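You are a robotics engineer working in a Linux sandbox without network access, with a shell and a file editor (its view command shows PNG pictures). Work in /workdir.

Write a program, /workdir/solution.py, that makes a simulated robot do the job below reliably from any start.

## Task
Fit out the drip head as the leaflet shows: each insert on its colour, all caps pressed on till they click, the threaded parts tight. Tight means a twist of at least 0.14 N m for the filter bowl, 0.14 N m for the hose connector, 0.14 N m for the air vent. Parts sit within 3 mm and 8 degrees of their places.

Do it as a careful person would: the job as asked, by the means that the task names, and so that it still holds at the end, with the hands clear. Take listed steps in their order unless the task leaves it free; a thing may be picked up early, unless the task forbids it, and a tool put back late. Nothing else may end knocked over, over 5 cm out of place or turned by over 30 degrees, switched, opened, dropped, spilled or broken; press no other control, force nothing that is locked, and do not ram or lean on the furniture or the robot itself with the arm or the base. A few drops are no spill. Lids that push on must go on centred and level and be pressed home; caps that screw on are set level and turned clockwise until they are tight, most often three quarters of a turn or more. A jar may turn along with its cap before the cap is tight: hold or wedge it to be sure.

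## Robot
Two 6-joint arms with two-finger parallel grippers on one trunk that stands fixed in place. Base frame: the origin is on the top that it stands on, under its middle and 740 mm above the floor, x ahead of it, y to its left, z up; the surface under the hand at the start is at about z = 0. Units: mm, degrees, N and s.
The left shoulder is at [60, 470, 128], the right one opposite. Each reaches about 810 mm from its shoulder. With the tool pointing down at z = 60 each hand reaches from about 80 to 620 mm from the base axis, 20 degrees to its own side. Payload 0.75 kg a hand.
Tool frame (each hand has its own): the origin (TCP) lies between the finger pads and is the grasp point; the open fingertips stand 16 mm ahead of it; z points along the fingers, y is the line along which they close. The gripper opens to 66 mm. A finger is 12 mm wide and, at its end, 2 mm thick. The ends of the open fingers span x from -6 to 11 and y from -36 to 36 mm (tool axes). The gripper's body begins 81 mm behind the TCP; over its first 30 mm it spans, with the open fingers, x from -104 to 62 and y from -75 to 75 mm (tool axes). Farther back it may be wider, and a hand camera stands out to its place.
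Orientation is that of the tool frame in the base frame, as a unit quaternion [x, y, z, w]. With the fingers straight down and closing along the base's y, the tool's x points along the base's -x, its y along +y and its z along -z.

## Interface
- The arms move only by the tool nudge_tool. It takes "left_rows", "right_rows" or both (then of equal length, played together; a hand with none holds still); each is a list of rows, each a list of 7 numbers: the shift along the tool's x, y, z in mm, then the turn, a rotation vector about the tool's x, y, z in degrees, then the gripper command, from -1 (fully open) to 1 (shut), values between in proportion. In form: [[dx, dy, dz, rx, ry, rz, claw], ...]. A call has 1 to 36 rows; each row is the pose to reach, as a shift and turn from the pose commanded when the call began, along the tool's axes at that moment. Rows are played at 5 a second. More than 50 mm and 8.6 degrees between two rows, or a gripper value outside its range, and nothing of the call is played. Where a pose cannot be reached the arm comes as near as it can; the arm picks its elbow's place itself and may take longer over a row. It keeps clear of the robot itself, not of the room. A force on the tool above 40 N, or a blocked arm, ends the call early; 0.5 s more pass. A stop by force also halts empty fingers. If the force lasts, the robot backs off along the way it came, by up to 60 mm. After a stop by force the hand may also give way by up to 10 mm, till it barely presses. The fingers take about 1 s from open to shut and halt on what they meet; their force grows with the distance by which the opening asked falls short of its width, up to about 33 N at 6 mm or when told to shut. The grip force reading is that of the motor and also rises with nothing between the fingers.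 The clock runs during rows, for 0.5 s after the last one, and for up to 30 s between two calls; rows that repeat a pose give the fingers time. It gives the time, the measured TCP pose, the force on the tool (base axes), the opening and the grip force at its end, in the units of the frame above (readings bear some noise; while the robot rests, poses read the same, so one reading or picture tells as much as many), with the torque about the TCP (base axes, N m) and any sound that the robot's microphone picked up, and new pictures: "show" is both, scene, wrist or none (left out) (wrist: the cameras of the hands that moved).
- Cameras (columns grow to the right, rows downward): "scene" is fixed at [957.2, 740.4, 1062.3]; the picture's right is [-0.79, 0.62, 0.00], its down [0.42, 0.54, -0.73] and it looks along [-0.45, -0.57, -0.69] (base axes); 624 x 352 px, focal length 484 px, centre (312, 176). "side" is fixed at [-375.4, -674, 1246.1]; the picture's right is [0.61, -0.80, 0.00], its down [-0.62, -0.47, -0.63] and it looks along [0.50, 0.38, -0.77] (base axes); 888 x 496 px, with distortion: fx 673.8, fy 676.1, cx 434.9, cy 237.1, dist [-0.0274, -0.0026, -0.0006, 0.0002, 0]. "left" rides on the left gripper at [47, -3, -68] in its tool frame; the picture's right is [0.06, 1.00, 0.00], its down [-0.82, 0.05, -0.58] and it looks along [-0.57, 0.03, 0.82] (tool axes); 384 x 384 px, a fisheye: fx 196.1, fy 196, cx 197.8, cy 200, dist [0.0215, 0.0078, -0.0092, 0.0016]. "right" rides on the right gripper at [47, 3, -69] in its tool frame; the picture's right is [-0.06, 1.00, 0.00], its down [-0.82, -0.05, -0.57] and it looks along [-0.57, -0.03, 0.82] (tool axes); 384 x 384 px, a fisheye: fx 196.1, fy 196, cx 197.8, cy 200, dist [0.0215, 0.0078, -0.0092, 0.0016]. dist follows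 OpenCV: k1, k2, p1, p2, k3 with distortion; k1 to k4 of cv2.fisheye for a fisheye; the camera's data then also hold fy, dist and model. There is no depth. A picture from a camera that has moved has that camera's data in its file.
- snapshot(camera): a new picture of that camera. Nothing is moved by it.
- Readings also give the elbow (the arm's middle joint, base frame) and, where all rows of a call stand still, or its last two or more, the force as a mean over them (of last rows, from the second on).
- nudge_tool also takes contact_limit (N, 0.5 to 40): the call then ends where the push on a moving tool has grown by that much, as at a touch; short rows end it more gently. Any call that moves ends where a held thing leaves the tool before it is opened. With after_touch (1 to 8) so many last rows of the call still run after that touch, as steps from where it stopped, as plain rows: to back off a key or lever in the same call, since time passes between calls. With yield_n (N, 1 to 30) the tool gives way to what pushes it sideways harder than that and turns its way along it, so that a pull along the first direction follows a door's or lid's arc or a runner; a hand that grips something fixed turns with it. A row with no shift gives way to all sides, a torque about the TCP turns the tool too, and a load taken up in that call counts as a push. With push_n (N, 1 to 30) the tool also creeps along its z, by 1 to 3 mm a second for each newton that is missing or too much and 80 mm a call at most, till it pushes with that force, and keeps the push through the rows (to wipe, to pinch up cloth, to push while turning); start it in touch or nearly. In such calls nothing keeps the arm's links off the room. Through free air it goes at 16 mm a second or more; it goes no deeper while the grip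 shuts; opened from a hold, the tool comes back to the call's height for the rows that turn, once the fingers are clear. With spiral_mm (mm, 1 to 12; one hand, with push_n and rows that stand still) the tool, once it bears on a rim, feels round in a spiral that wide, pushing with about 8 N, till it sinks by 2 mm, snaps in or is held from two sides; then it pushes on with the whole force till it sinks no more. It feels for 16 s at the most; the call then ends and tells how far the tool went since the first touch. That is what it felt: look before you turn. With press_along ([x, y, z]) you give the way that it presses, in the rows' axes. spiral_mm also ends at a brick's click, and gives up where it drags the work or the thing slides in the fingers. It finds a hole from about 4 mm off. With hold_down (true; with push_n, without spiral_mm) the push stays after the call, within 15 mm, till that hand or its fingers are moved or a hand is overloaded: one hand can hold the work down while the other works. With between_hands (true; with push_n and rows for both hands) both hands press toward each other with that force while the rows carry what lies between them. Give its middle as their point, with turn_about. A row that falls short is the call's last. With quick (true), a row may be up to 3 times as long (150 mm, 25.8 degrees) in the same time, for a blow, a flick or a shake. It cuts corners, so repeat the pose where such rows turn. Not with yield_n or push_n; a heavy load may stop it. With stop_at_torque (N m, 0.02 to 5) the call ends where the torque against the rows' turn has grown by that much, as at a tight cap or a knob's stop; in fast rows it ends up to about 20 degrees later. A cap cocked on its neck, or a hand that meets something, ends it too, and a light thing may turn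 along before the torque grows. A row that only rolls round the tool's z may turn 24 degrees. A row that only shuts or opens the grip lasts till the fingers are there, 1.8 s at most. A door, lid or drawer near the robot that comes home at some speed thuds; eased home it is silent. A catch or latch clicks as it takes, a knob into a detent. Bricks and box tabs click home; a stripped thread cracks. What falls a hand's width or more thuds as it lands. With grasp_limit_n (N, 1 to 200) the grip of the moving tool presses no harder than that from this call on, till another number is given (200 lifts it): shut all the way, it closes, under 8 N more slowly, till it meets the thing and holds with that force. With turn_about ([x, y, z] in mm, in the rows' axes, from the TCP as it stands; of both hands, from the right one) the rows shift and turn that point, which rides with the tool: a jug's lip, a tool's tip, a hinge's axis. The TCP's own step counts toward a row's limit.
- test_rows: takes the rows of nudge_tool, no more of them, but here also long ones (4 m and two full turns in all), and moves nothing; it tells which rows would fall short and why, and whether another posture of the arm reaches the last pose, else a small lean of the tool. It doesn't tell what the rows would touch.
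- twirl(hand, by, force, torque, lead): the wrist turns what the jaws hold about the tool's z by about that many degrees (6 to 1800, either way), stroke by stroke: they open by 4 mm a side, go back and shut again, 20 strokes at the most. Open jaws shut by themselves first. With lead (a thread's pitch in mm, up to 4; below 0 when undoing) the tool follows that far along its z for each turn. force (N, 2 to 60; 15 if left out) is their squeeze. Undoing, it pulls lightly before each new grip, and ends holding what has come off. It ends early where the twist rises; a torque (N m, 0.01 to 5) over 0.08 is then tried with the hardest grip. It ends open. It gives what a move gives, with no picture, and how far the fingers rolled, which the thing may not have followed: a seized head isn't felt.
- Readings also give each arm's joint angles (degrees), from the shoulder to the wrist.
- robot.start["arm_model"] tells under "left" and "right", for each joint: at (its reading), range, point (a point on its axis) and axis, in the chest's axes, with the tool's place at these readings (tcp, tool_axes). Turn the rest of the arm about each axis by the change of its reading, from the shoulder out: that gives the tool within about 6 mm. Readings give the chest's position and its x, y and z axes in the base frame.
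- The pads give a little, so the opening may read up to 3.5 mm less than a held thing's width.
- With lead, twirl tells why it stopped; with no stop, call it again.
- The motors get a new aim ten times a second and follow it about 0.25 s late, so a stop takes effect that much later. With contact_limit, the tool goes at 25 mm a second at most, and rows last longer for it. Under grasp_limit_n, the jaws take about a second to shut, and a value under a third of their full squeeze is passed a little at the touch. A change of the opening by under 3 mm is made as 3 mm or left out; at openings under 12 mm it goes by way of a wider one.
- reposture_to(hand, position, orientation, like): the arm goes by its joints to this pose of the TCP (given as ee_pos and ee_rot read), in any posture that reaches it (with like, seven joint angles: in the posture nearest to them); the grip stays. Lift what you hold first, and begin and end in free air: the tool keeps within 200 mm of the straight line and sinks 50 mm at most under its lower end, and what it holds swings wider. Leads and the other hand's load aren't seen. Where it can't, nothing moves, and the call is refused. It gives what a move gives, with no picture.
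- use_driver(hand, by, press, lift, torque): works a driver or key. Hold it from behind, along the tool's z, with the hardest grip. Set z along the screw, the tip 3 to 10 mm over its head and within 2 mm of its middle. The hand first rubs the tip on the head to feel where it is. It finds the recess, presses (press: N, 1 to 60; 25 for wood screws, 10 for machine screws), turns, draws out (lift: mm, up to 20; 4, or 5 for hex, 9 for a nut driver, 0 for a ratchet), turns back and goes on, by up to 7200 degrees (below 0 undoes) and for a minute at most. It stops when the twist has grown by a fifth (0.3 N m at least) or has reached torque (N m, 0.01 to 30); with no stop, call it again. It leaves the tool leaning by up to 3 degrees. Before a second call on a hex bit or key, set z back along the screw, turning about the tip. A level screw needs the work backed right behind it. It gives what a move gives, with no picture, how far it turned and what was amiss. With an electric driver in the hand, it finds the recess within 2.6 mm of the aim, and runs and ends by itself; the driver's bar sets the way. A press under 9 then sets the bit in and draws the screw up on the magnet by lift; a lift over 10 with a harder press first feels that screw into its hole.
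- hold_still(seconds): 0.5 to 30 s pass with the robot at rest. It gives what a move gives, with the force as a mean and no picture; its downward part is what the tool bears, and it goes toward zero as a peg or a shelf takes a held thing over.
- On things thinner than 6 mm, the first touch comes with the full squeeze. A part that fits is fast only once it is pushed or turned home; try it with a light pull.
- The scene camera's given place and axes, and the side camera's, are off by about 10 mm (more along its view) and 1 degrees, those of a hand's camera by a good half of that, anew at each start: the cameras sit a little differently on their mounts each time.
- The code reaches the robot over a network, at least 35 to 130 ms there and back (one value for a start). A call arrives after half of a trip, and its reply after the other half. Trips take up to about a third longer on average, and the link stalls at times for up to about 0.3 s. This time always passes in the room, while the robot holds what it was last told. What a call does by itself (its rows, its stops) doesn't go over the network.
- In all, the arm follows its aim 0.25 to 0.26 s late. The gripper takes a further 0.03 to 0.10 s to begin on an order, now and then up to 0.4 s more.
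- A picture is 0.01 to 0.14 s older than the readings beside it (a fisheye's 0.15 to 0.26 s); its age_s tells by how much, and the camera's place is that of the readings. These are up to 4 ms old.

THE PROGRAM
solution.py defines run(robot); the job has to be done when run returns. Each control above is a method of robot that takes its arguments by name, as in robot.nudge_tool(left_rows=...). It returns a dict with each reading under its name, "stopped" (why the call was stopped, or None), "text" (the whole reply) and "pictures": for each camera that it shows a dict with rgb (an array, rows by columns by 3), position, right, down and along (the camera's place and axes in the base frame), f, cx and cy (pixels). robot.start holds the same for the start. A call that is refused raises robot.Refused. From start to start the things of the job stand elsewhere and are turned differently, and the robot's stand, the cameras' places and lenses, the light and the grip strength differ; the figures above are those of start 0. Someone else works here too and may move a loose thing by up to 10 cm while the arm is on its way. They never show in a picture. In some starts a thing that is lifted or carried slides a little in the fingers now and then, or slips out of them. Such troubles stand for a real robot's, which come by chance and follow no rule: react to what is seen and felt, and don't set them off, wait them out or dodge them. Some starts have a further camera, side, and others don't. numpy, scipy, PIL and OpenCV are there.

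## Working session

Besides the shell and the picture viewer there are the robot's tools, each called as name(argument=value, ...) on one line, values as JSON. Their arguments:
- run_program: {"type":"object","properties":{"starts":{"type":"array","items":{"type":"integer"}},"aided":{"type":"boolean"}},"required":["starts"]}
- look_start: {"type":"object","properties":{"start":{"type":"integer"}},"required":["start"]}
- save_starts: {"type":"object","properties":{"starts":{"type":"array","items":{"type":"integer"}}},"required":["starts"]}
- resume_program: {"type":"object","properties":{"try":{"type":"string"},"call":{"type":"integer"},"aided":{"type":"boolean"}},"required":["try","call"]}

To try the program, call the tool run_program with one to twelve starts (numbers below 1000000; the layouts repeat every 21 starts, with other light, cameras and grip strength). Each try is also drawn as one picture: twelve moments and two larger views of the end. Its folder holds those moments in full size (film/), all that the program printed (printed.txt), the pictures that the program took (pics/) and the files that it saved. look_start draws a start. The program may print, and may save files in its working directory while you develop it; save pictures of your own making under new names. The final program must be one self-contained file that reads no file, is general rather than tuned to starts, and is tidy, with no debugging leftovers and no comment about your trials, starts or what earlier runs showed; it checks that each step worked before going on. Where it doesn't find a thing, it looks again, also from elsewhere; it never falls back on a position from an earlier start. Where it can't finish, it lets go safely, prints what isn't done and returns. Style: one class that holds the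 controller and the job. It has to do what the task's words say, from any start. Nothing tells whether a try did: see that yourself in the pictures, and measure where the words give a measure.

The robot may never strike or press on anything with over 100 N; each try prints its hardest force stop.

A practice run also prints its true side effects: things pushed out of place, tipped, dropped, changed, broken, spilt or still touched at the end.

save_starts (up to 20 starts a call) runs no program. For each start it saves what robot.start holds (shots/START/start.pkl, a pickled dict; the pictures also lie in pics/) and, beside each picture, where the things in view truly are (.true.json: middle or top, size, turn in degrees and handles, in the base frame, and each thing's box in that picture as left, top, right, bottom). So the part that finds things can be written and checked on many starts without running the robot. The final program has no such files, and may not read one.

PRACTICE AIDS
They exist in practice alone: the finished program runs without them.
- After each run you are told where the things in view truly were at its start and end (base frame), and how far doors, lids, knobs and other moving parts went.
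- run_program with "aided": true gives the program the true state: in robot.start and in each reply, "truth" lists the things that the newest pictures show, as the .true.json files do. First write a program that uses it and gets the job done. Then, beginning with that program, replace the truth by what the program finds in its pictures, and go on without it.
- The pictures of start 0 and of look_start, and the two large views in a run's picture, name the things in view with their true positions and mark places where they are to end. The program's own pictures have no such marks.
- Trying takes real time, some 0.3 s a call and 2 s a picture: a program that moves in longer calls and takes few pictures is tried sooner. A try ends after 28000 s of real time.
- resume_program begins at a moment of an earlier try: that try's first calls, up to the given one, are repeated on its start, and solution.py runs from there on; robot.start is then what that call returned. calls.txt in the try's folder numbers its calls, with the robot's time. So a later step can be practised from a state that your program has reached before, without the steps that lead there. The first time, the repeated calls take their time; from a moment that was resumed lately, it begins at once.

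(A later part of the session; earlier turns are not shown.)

```bash
cd /workdir && ls && wc -l src/*.py && cat build.sh
```

```text
__pycache__
build.sh
cam.py
core.py
dev.py
exp_base.py
fit0.py
kin.py
kin2.py
lib0.py
offline.py
pics
runs
shapefit.py
shots
solution.py
src
start0
t1.py
t10.py
t11.py
t12.py
t13.py
t14.py
t15.py
t16.py
t17.py
t18.py
t19.py
t2.py
t20.py
t21.py
t22.py
t23.py
t24.py
t25.py
t26.py
t27.py
t28.py
t29.py
t3.py
t30.py
t31.py
t32.py
t33.py
t34.py
t35.py
t36.py
t37.py
t38.py
t39.py
t4.py
t5.py
t6.py
t7.py
t8.py
t9.py
tmp
   85 src/a_head.py
  344 src/b_math.py
  301 src/c_core.py
   67 src/d_survey.py
  162 src/e_parts.py
  100 src/f_plan.py
  145 src/g_hands.py
   57 src/h_job.py
 1261 total
#!/bin/sh
cd /workdir; cat src/[a-y]_*.py > core.py
```

```bash
cd /workdir && cat src/a_head.py src/b_math.py
```

```text
"""Fits out the drip head: inserts, clear caps, blanking caps, filter screen, bowl, connector and vent.

The hand cameras do all the measuring. The drip head serves as the calibration target for the arms' joint
offsets, the fingers as that for the cameras' mounts. Poses are 4 x 4 matrices; units are mm and degrees.
"""
from types import SimpleNamespace as Record

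import cv2
import numpy as np
from scipy.optimize import least_squares
from scipy.spatial.transform import Rotation

HANDS = ("left", "right")
UP = np.array([0.0, 0.0, 1.0])

# The arms: shoulder places, link offsets, joint limits kept by the planner, and how the joints give way.
SHOULDER = {"left": np.array([60.0, 470.0, 128.0]), "right": np.array([60.0, -470.0, 128.0])}
JOINT_SIGN = {"left": np.array([-1, 1, 1, -1, 1, -1]), "right": np.ones(6)}
LINKS = np.array([[0, 0, 0], [59.55, 0, 300], [0, 0, 300], [0, 0, 0], [0, 0, 0], [0, 0, 199.8]])
JOINT_LOW = np.array([-150, -90, 26, -120, 12, -165])
JOINT_HIGH = np.array([150, 64, 170, 120, 121, 165])
JOINT_SAG = np.array([[0, 0.95, 0, 0, 0, 0], [0, 0.7, 0.33, 0, 0, 0], [0, 0.18, -0.1, 0, 0.21, 0]])
JOINT_PLAY, PLAY_PER_SAG = np.array([0.16, 0.42, 0.25, 0.13, 0.18, 0.14]), np.array([0, 0.57, 0.65, 0, 0, 0])
JOINT_STIFFNESS = np.array([80, 430, 227, 20, 37, 10]) * np.pi / 180
FULL_OPENING = 66.0

# A finger's outline as its hand's camera sees it: (from, to, samples), y counted from the half opening.
FINGER_EDGES = [((14.6, 15.18, -15.53), (8.5, 1.85, 14.5), 20),
                ((7.3, 0.25, 14.16), (2.8, 0.24, 13.57), 6),
                ((-3.0, 0.48, 8.6), (-24.1, 6.5, -50.1), 30)]
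FINGER_SHADE = [[(8.5, 0.2, 15.5), (0, 0.2, 14), (-33, 9, -76), (-20, 30, -95), (20, 70, -85), (28, 70, -62),
                 (22, 31, -51)],
                [(27, 12, -42), (27, 50, -42), (32, 50, -75), (10, 12, -75)]]
PINCH = (3.5, 0.0, 12.0)

# Colours as they look once the table's wood has been balanced to WOOD.
WOOD = np.array([225.0, 172.0, 100.0])
COLOURS = {"board": (205, 150, 90), "grey": (128, 122, 116), "thread": (95, 90, 85), "dark": (60, 55, 50),
           "red": (205, 55, 45), "blue": (50, 90, 170), "yellow": (225, 185, 45), "clear": (185, 175, 150),
           "milky": (200, 190, 175),
           "orange": (215, 100, 35), "green": (55, 135, 55), "mesh": (150, 100, 50)}

# The drip head in its own frame: origin on the table under the middle of the outlets, y toward the filter.
OUTLETS = [(x, y, colour) for x, row in ((-28, ("dark", "blue", "red", "yellow")), (28, ("yellow", "dark", "blue", "red")))
           for y, colour in zip((-75, -25, 25, 75), row)]
SOCKET, STUDS = (0, 143.2), {"connector": (-34, 208.7), "vent": (34, 208.7)}
HEAD_CYLINDERS = ([(x, y, r, z0, z1, c) for x, y, colour in OUTLETS
                   for r, z0, z1, c in ((18.5, 38, 39.1, colour), (13.3, 39.1, 46.1, "dark"), (9.7, 46.1, 55.6, "dark"))]
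                  + [(*SOCKET, 27.9, 12, 38, "grey"), (*SOCKET, 20.4, 38, 48.9, "thread"), (*SOCKET, 5.8, 48.9, 66, "thread")]
                  + [(*stud, 8.8, 36.7, 50, "grey") for stud in STUDS.values()])
HEAD_BOXES = [((-59.7, -101.5, 12), (59.7, 103.4, 38)), ((-50.1, 194.1, 12), (50.1, 223.5, 36.7)),
              ((-9, 100, 16), (9, 200, 34))]

# The loose parts as stacks of cylinders (radius, from, to, colour), upright on the table.
INSERTS, THREADED = ("red", "blue", "yellow"), ("bowl", "connector", "vent")
SHAPES = {**{colour: [(5.8, 0.5, 33.4, colour)] for colour in INSERTS},
          "cap": [(13.2, 0, 28.2, "clear"), (13.4, 28.2, 30.8, "milky")],
          "blank": [(13.5, 0, 15.3, "dark")],
          "screen": [(14.6, 0, 6.8, "red"), (13.5, 6.8, 48.4, "mesh"), (14.6, 48.4, 55.2, "red")],
          "bowl": [(27, 0, 14.5, "dark"), (23.9, 14.5, 63, "dark"), (21, 63, 66, "dark")],
          "connector": [(15.6, 0, 17, "orange"), (7.9, 17, 40, "orange"), (6.4, 40, 44, "orange")],
          "vent": [(15.5, 0, 14.5, "green"), (13.7, 14.5, 29, "green"), (10.1, 29, 37, "green"), (4, 37, 41, "green")]}

# Where each part is pinched: the height above its foot, and its width there.
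GRIPS = {**{colour: (25, 12) for colour in INSERTS}, "cap": (22, 27), "blank": (9, 27), "screen": (44, 28),
         "bowl": (52, 48), "connector": (12, 31), "vent": (11, 31)}

# Heights of a part's foot on the head: where it first meets its place, and where it is home.
ENTRY = {**{colour: 56 for colour in INSERTS}, "cap": 56, "blank": 56, "screen": 66, "bowl": 50, "connector": 50, "vent": 50}
HOME = {**{colour: 38 for colour in INSERTS}, "cap": 46, "blank": 46, "screen": 40, "bowl": 38, "connector": 37, "vent": 37}

# The robot's own bases and its camera post, as cylinders on the table.
STANDS = ([(*SHOULDER[hand][:2], radius, 0, top) for hand in HANDS for radius, top in ((104, 20), (62, 190))]
          + [(0, 0, 48, 0, 60), (-5, 0, 35, 0, 130), (-30, 0, 35, 0, 400)])
MAP_CORNER, MAP_CELL, MAP_SIZE = np.array([-150.0, -800.0, 0.0]), 5.0, (190, 300)

# The part of each shape that shows a tint, where that is not all of it.
KINDS_BY_TINT = {"red": ("red", "screen"), "blue": ("blue",), "yellow": ("yellow",), "orange": ("connector",),
                 "green": ("vent",), "grey": ("cap", "blank", "bowl")}
TINTED = {"cap": [(13.4, 26, 31, "milky")], "screen": SHAPES["screen"][2:]}
BOARD = ((-72, -112, 0), (72, 232, 12))

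# The wooden rack that stands loose on the table, in its own frame.
RACK_PLATE = ((-71, -47, 0), (71, 47, 10))
RACK_COLLARS = [(x, y, 11, 10, 23) for x in (-50, 0, 50) for y in (-25, 25)]
def turn(rotvec):
    """Rotation matrix of a rotation vector in degrees."""
    return Rotation.from_rotvec(rotvec, degrees=True).as_matrix()


def rotvec(matrix):
    return Rotation.from_matrix(matrix).as_rotvec(degrees=True)


def pose(position=(0, 0, 0), axes=np.eye(3)):
    position, axes = np.asarray(position, float), np.asarray(axes, float)
    out = np.zeros(np.broadcast_shapes(position.shape[:-1], axes.shape[:-2]) + (4, 4))
    out[..., :3, :3], out[..., :3, 3], out[..., 3, 3] = axes, position, 1
    return out


def step(vector):
    """The pose that a shift and a rotation vector, six numbers in all, stand for."""
    vector = np.asarray(vector, float)
    return pose(vector[..., :3], turn(vector[..., 3:]))


def unstep(matrix):
    return np.concatenate([matrix[..., :3, 3], rotvec(matrix[..., :3, :3])], -1)


def shifted(matrix, shift):
    return pose(matrix[..., :3, 3] + shift, matrix[..., :3, :3])


def carry(matrix, points):
    return np.asarray(points, float) @ matrix[:3, :3].T + matrix[:3, 3]


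def unit(vectors):
    return vectors / (np.linalg.norm(vectors, axis=-1, keepdims=True) + 1e-9)


def angle_between(a, b):
    return np.degrees(np.arccos(np.clip(np.sum(unit(a) * unit(b), -1), -1, 1)))


def axis_turn(axis, degrees):
    """Rotation matrices about y (axis 1) or z (axis 2)."""
    c, s = np.cos(np.radians(degrees)), np.sin(np.radians(degrees))
    i, j = (axis + 1) % 3, (axis + 2) % 3
    out = np.zeros(np.shape(degrees) + (3, 3))
    out[..., axis, axis], out[..., i, i], out[..., j, j], out[..., j, i], out[..., i, j] = 1, c, c, s, -s
    return out


def forward(hand, joints):
    """Tool poses at these joint angles."""
    position, axes = SHOULDER[hand], np.eye(3)
    for k, axis in enumerate((2, 1, 1, 2, 1, 2)):
        axes = axes @ axis_turn(axis, joints[..., k])
        position = position + axes @ LINKS[k]
    return pose(position, axes)


def tool_rates(hand, joints, point=(0, 0, 0)):
    """How far a point of the tool moves for a degree of each joint."""
    places = forward(hand, joints + np.vstack([np.zeros(6), 0.01 * np.eye(6)]))[:, :3] @ (*point, 1)
    return (places[1:] - places[0]) / 0.01


def inverse(hand, tool):
    """Elbow-up joint angles for these tool poses; out of reach, the arm comes out straight."""
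    axes = tool[..., :3, :3]
    wrist = tool[..., :3, 3] - LINKS[5, 2] * axes[..., 2] - SHOULDER[hand]
    upper, fore, crank = np.linalg.norm(LINKS[1]), LINKS[2, 2], np.arctan2(LINKS[1, 0], LINKS[1, 2])
    bend = np.arccos(np.clip((np.sum(wrist ** 2, -1) - upper ** 2 - fore ** 2) / (2 * upper * fore), -1, 1))
    lean = (np.arctan2(np.hypot(wrist[..., 0], wrist[..., 1]), wrist[..., 2])
            - np.arctan2(fore * np.sin(bend), upper + fore * np.cos(bend)))
    waist = np.arctan2(wrist[..., 1], wrist[..., 0])
    rest = np.swapaxes(axis_turn(2, np.degrees(waist)) @ axis_turn(1, np.degrees(lean + bend)), -1, -2) @ axes
    return np.degrees(np.stack([waist, lean - crank, bend + crank, np.arctan2(rest[..., 1, 2], rest[..., 0, 2]),
                                np.arccos(np.clip(rest[..., 2, 2], -1, 1)),
                                np.arctan2(rest[..., 2, 1], -rest[..., 2, 0])], -1))


def slack(joints):
    """How far each joint sags from its aim under the arm's weight, and the half width of its friction play."""
    sag = np.sin(np.radians(np.cumsum(joints[[1, 2, 4]]) + (11.2, 0, 0))) @ JOINT_SAG
    return sag, JOINT_PLAY + PLAY_PER_SAG * np.abs(sag)


def joint_margin(hand, tool):
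    joints = inverse(hand, tool)
    return np.minimum(joints - JOINT_LOW, JOINT_HIGH - joints).min(-1)


def hand_axes(heading, pitch=0.0):
    """Tool axes with the camera looking toward the heading, and the fingers pitched that way from straight down."""
    return axis_turn(2, heading) @ axis_turn(1, 180 - np.asarray(pitch, float))


def bearing(hand, point):
    return np.degrees(np.arctan2(point[1] - SHOULDER[hand][1], point[0] - SHOULDER[hand][0]))


def project(lens, points):
    """Pixels of points given in the frame of a fisheye camera."""
    off_axis = np.hypot(points[..., 0], points[..., 1]) + 1e-9
    theta = np.arctan2(off_axis, points[..., 2])
    scale = theta * np.polyval([*lens["dist"][::-1], 1], theta ** 2) / off_axis
    return points[..., :2] * scale[..., None] * (lens["f"], lens["fy"]) + (lens["cx"], lens["cy"])


def unproject(lens, pixels):
    flat = (np.asarray(pixels, float) - (lens["cx"], lens["cy"])) / (lens["f"], lens["fy"])
    bent = np.linalg.norm(flat, axis=-1, keepdims=True) + 1e-9
    theta = bent
    for _ in range(4):
        theta = bent / np.polyval([*lens["dist"][::-1], 1], theta ** 2)
    return np.concatenate([flat / bent * np.sin(theta), np.cos(theta)], -1)


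def sample(image, pixels):
    """Bilinear values of an image; zero outside it."""
    flat = np.asarray(pixels, np.float32).reshape(-1, 2)
    padded = np.pad(flat, ((0, 1024 - len(flat) % 1024), (0, 0))).reshape(-1, 1024, 2)
    values = cv2.remap(image, padded, None, cv2.INTER_LINEAR).reshape(-1, *image.shape[2:])
    return values[:len(flat)].reshape(pixels.shape[:-1] + image.shape[2:])


def tints(image):
    """Masks of the colours that matter, in a picture balanced on the table's wood."""
    logs = np.log(image + 8)
    warm, golden, light = logs[..., 0] - logs[..., 1], logs[..., 1] - logs[..., 2], image[..., 1]
    excess = golden - np.interp(light, (60, 170, 210, 250), (0.58, 0.51, 0.45, 0.36))
    sallow = cv2.GaussianBlur(golden - warm, (0, 0), 1)
    sallow -= np.maximum(cv2.medianBlur(np.clip(sallow * 250, 0, 255).astype(np.uint8), 71) / 250, 0.26)
    ruddy = warm > np.maximum(0.22 + 0.4 * golden, 0.4)
    found = {"red": ruddy & (golden < warm - 0.1),
             "orange": ruddy & (golden >= warm - 0.1),
             "yellow": (warm > -0.1) & (warm < 0.42) & (excess > -0.05) & (sallow > np.interp(light, (70, 200), (0.3, 0.1))),
             "green": (warm < -0.12) & (golden > 0.22),
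             "blue": (golden < -0.08) & (warm < 0.1)}
    found["blue"] |= grown(found["blue"], 2) & (excess < -0.25) & (warm < 0.22)
    plain = ~np.any(list(found.values()), 0)
    found["grey"] = plain & ((excess < -0.16) | (light < 50))
    found["wood"] = plain & ~found["grey"]
    return found


def cast(eye, rays, cylinders, boxes=()):
    """Distance, index (-1 for none) and whether it is an end face, of the first solid that each ray meets."""
    solids = np.array([c[:5] for c in cylinders], float)
    rays = np.where(np.abs(rays) < 1e-9, 1e-9, rays)
    offset = eye[:2] - solids[:, :2]
    a, b = np.sum(rays[:, :2] ** 2, 1)[:, None], rays[:, :2] @ offset.T
    root = b * b - a * (np.sum(offset ** 2, 1) - solids[:, 2] ** 2)
    wall_in, wall_out = ((-b + s * np.sqrt(np.maximum(root, 0))) / a for s in (-1, 1))
    low, high = ((solids[:, k] - eye[2]) / rays[:, 2:] for k in (3, 4))
    enter = np.maximum(wall_in, np.minimum(low, high))
    met = (root > 0) & (enter > 0) & (enter < np.minimum(wall_out, np.maximum(low, high)))
    distances, ends = [np.where(met, enter, np.inf)], [enter > wall_in]
    for corners in boxes:
        planes = (np.array(corners)[:, None] - eye) / rays
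        enter = planes.min(0).max(1, keepdims=True)
        distances.append(np.where((enter > 0) & (enter < planes.max(0).min(1, keepdims=True)), enter, np.inf))
        ends.append(planes.min(0)[:, 2:] == enter)
    distances, rows = np.hstack(distances), np.arange(len(rays))
    first = distances.argmin(1)
    nearest = distances[rows, first]
    return nearest, np.where(np.isfinite(nearest), first, -1), np.hstack(ends)[rows, first] | np.isinf(nearest)


def edge_points(eye, cylinders, boxes=(), spacing=2.5):
    """Points, tangents and owners' indices along the rims and the sides of solids as seen from the eye."""
    groups = []
    for k, (x, y, radius, z0, z1, _) in enumerate(cylinders):
        around = np.linspace(0, 2 * np.pi, max(20, int(6.3 * radius / spacing)), endpoint=False)
        spokes = np.c_[np.cos(around), np.sin(around), 0 * around]
        groups += [(radius * spokes + (x, y, z), np.cross(UP, spokes), k) for z in ((z0, z1) if z1 - z0 > 2 else (z1,))]
        graze = np.arccos(min(1, radius / np.hypot(eye[0] - x, eye[1] - y)))
        heights = np.arange(z0 + spacing / 2, z1 - 1, spacing)[:, None] * UP
        for side in np.arctan2(eye[1] - y, eye[0] - x) + np.array([-graze, graze]):
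            groups.append((heights + (x + radius * np.cos(side), y + radius * np.sin(side), 0), 0 * heights + UP, k))
    for k, corners in enumerate(boxes):
        rounding = 2.0
        inner = np.array(corners) + [[rounding], [-rounding]]
        for along, side, level in np.ndindex(2, 2, 2):
            run = np.arange(inner[0, along] + 2, inner[1, along] - 2, 1.8 * spacing)
            points, tangents = np.zeros((2, len(run), 3))
            points[:, along], points[:, 1 - along], points[:, 2] = run, inner[side, 1 - along], inner[level, 2]
            tangents[:, along] = 1
            out = unit(np.cross(points - eye, tangents))
            out *= np.sign(out[:, 1 - along] * (side - 0.5) + out[:, 2] * (level - 0.5))[:, None]
            groups.append((points + rounding * out, tangents, len(cylinders) + k))
    return (np.vstack([g[0] for g in groups]), np.vstack([g[1] for g in groups]),
            np.concatenate([np.full(len(g[0]), g[2]) for g in groups]))


def image_normals(lens, body, points, tangents):
    """Pixels of a body's edge points, and the unit normals of its edges there; the body's pose is in the camera's frame."""
    pixels = project(lens, carry(body, points))
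    along = unit(project(lens, carry(body, points + 0.1 * tangents)) - pixels)
    return pixels, along[:, ::-1] * (-1, 1)


def find_steps(image, pixels, normals, contrasts, reach):
    """Offsets along the normals, and weights, of the nearby colour steps most like the expected contrasts."""
    offsets = np.arange(-reach - 1.5, reach + 1.6, 0.5)
    size = np.linalg.norm(contrasts, axis=1)
    profiles = np.sum(sample(image, pixels[:, None] + offsets[:, None] * normals[:, None]) * unit(contrasts)[:, None], 2)
    slopes, offsets = profiles[:, 4:] - profiles[:, :-4], offsets[2:-2]
    best = (slopes * np.exp(-0.5 * (offsets / reach) ** 2))[:, 1:-1].argmax(1) + 1
    before, peak, after = (slopes[np.arange(len(best)), best + k] for k in (-1, 0, 1))
    found = (peak >= before) & (peak >= after) & (peak > np.maximum(0.2 * size, 5))
    return (offsets[best] + 0.25 * (before - after) / np.minimum(before - 2 * peak + after, -1e-6),
            found * np.clip(peak / 30, 0, 1))


def track(view, body, edges, spread, reaches, pivot=np.eye(4)):
    """Moves a body (posed in the camera's frame) till its edges lie on those of the picture.

    edges(body, reach) gives points, pixels, normals and contrasts. The spread is how far the first pose may be off, as a
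    step in the pivot frame, which is given in the body's.
    """
    prior, moved = np.diag(1 / np.asarray(spread, float) ** 2), np.zeros(6)
    before, after = body @ pivot, np.linalg.inv(pivot)
    information, share, count = np.zeros((6, 6)), 0.0, 0
    for reach in reaches:
        points, pixels, normals, contrasts = edges(before @ step(moved) @ after, reach)
        if len(points) < 8:
            return Record(pose=body, information=np.zeros((6, 6)), share=0.0, count=0, moved=0 * moved)
        offsets, strength = find_steps(view.image, pixels, normals, contrasts, reach)
        goals, points = pixels + offsets[:, None] * normals, carry(after, points)
        for _ in range(3):
            trials = before @ step(moved + np.vstack([np.zeros(6), 0.01 * np.eye(6)]))
            misses = np.array([np.sum((project(view.lens, carry(t, points)) - goals) * normals, 1) for t in trials])
            slopes = (misses[1:] - misses[0]) / 0.01
            weights = strength / (1 + (misses[0] / (reach / 4)) ** 2) / (reach / 2) ** 2
            information = (slopes * weights) @ slopes.T
            moved = moved - np.linalg.solve(information + prior, slopes @ (weights * misses[0]) + prior @ moved)
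        fitting = (strength > 0) & (np.abs(misses[0]) < 0.8)
        share, count = fitting.mean(), int(fitting.sum())
    return Record(pose=before @ step(moved) @ after, information=information, share=share, count=count, moved=moved)


def placed(shape, x=0.0, y=0.0, z=0.0):
    """A part's cylinders with its foot at this point."""
    return [(x, y, radius, z + z0, z + z1, colour) for radius, z0, z1, colour in shape]


def silhouette(view, body, shape):
    """The mask of a part that has this pose in the base frame."""
    mask, around = np.zeros(view.image.shape[:2], bool), np.linspace(0, 2 * np.pi, 16, endpoint=False)
    for radius, *ends, _ in shape:
        rims = np.vstack([np.c_[radius * np.cos(around), radius * np.sin(around), z + 0 * around] for z in ends])
        mask |= shadow(view, carry(body, rims))
    return mask


def shadow(view, points):
    """The mask of the convex body round these points."""
    corners = cv2.convexHull(pixels_of(view, points).astype(np.float32))[:, 0]
    return cv2.fillConvexPoly(np.zeros(view.image.shape[:2], np.uint8), np.round(corners * 8).astype(np.int32), 1, shift=3) > 0


def grown(mask, pixels):
    return cv2.dilate(mask.astype(np.uint8), cv2.getStructuringElement(cv2.MORPH_ELLIPSE, (2 * pixels + 1,) * 2)) > 0


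def resting(kind, spot, floor=0.0, tip=0.0, heading=0.0):
    """The pose of a part with its middle over the spot: upright, or tipped by 90 or 180 degrees toward the heading."""
    length, radius = SHAPES[kind][-1][2], max(c[0] for c in SHAPES[kind])
    axes = axis_turn(2, heading) @ axis_turn(1, tip)
    return pose((spot[0], spot[1], floor + (radius if tip == 90 else length / 2)) - axes[:, 2] * length / 2, axes)


def middle(part):
    return carry(part.pose, (0, 0, SHAPES[part.kind][-1][2] / 2))


def among(part, parts):
    return any(part is other for other in parts)


def displacement(kind, old, new):
    """The least motion that takes a part from one pose to the other, whichever end is which."""
    centre = (0, 0, SHAPES[kind][-1][2] / 2)
    axis = new[:3, 2] if new[:3, 2] @ old[:3, 2] >= 0 else -new[:3, 2]
    axes = turn(unit(np.cross(old[:3, 2], axis)) * angle_between(old[:3, 2], axis))
    return pose(carry(new, centre) - axes @ carry(old, centre), axes)


def on_level(view, pixels, height):
    """Where the rays of these pixels meet the level of that height."""
    rays = unproject(view.lens, pixels) @ view.camera[:3, :3].T
    return view.camera[:3, 3] + rays * ((height - view.camera[2, 3]) / np.minimum(rays[..., 2], -1e-3))[..., None]


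def pixels_of(view, points):
    return project(view.lens, carry(np.linalg.inv(view.camera), points))


def level_grid(view, height, cell, half):
    """A square grid of points at this height under the camera."""
    grid = np.stack(np.meshgrid(*[np.arange(-half, half) * cell] * 2, [0], indexing="ij"), -1)[:, :, 0]
    return grid + (*view.camera[:2, 3], height)


def best_placement(grid, marks, headings):
    """The support for, and the pose on the table of, the pattern whose marks (x, y, map) gather most from their maps."""
    cell, best = grid[1, 0, 0] - grid[0, 0, 0], (-np.inf, None)
    for heading in headings:
        axes = axis_turn(2, heading)
        support = sum(np.roll(values, np.round(-axes[:2, :2] @ (x, y) / cell).astype(int), (0, 1)) for x, y, values in marks)
        if support.max() > best[0]:
            best = (support.max(), pose(grid[np.unravel_index(support.argmax(), support.shape)] * (1, 1, 0), axes))
    return best


def box_gap(frame, box, points):
    """How far the points are from a box that stands on the table; negative within it."""
    local = carry(np.linalg.inv(frame), points)
    beyond = np.maximum(np.subtract((*box[0][:2], -999), local), local - box[1])
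    return np.linalg.norm(np.maximum(beyond, 0), axis=-1) + np.minimum(beyond.max(-1), 0)


def spun(body, degrees):
    """The pose turned about its own z."""
    return body @ pose(np.zeros(np.shape(degrees) + (3,)), axis_turn(2, degrees))


def hand_points(opening):
    """Points on the outside of a hand, and the room that each needs round it."""
    share = np.linspace(0, 1, 12)[:, None, None] ** 1.5
    tip, root = (np.array([(x, y, z) for x in np.linspace(*xs, 4) for y in ys])
                 for xs, ys, z in (((-4, 10), (0, 2.5), 15.5), ((-33, 27), (9, 42), -76)))
    finger = ((1 - share) * tip + share * root).reshape(-1, 3) + (0, opening / 2, 0)
    body = [(x, y, z, 12) for x in np.linspace(-96, 54, 8) for y in np.linspace(-67, 67, 7) for z in (-89, -135)
            if z == -89 or x in (-96, 54) or abs(y) == 67]
    rest = np.array(body + [(47, 0, -76, 24), (0, 0, -150, 50), (0, 0, -200, 50)])
    return np.vstack([finger, finger * (1, -1, 1), rest[:, :3]]), np.r_[np.zeros(2 * len(finger)), rest[:, 3]]


def nominal_hold(kind, slant):
    """A part's pose in the tool's frame, when the tool is pitched by the slant while the part is upright."""
    axes = axis_turn(1, slant - 180)
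    return pose(np.subtract((1.0 if kind in THREADED else PINCH[0], *PINCH[1:]), axes[:, 2] * GRIPS[kind][0]), axes)
```

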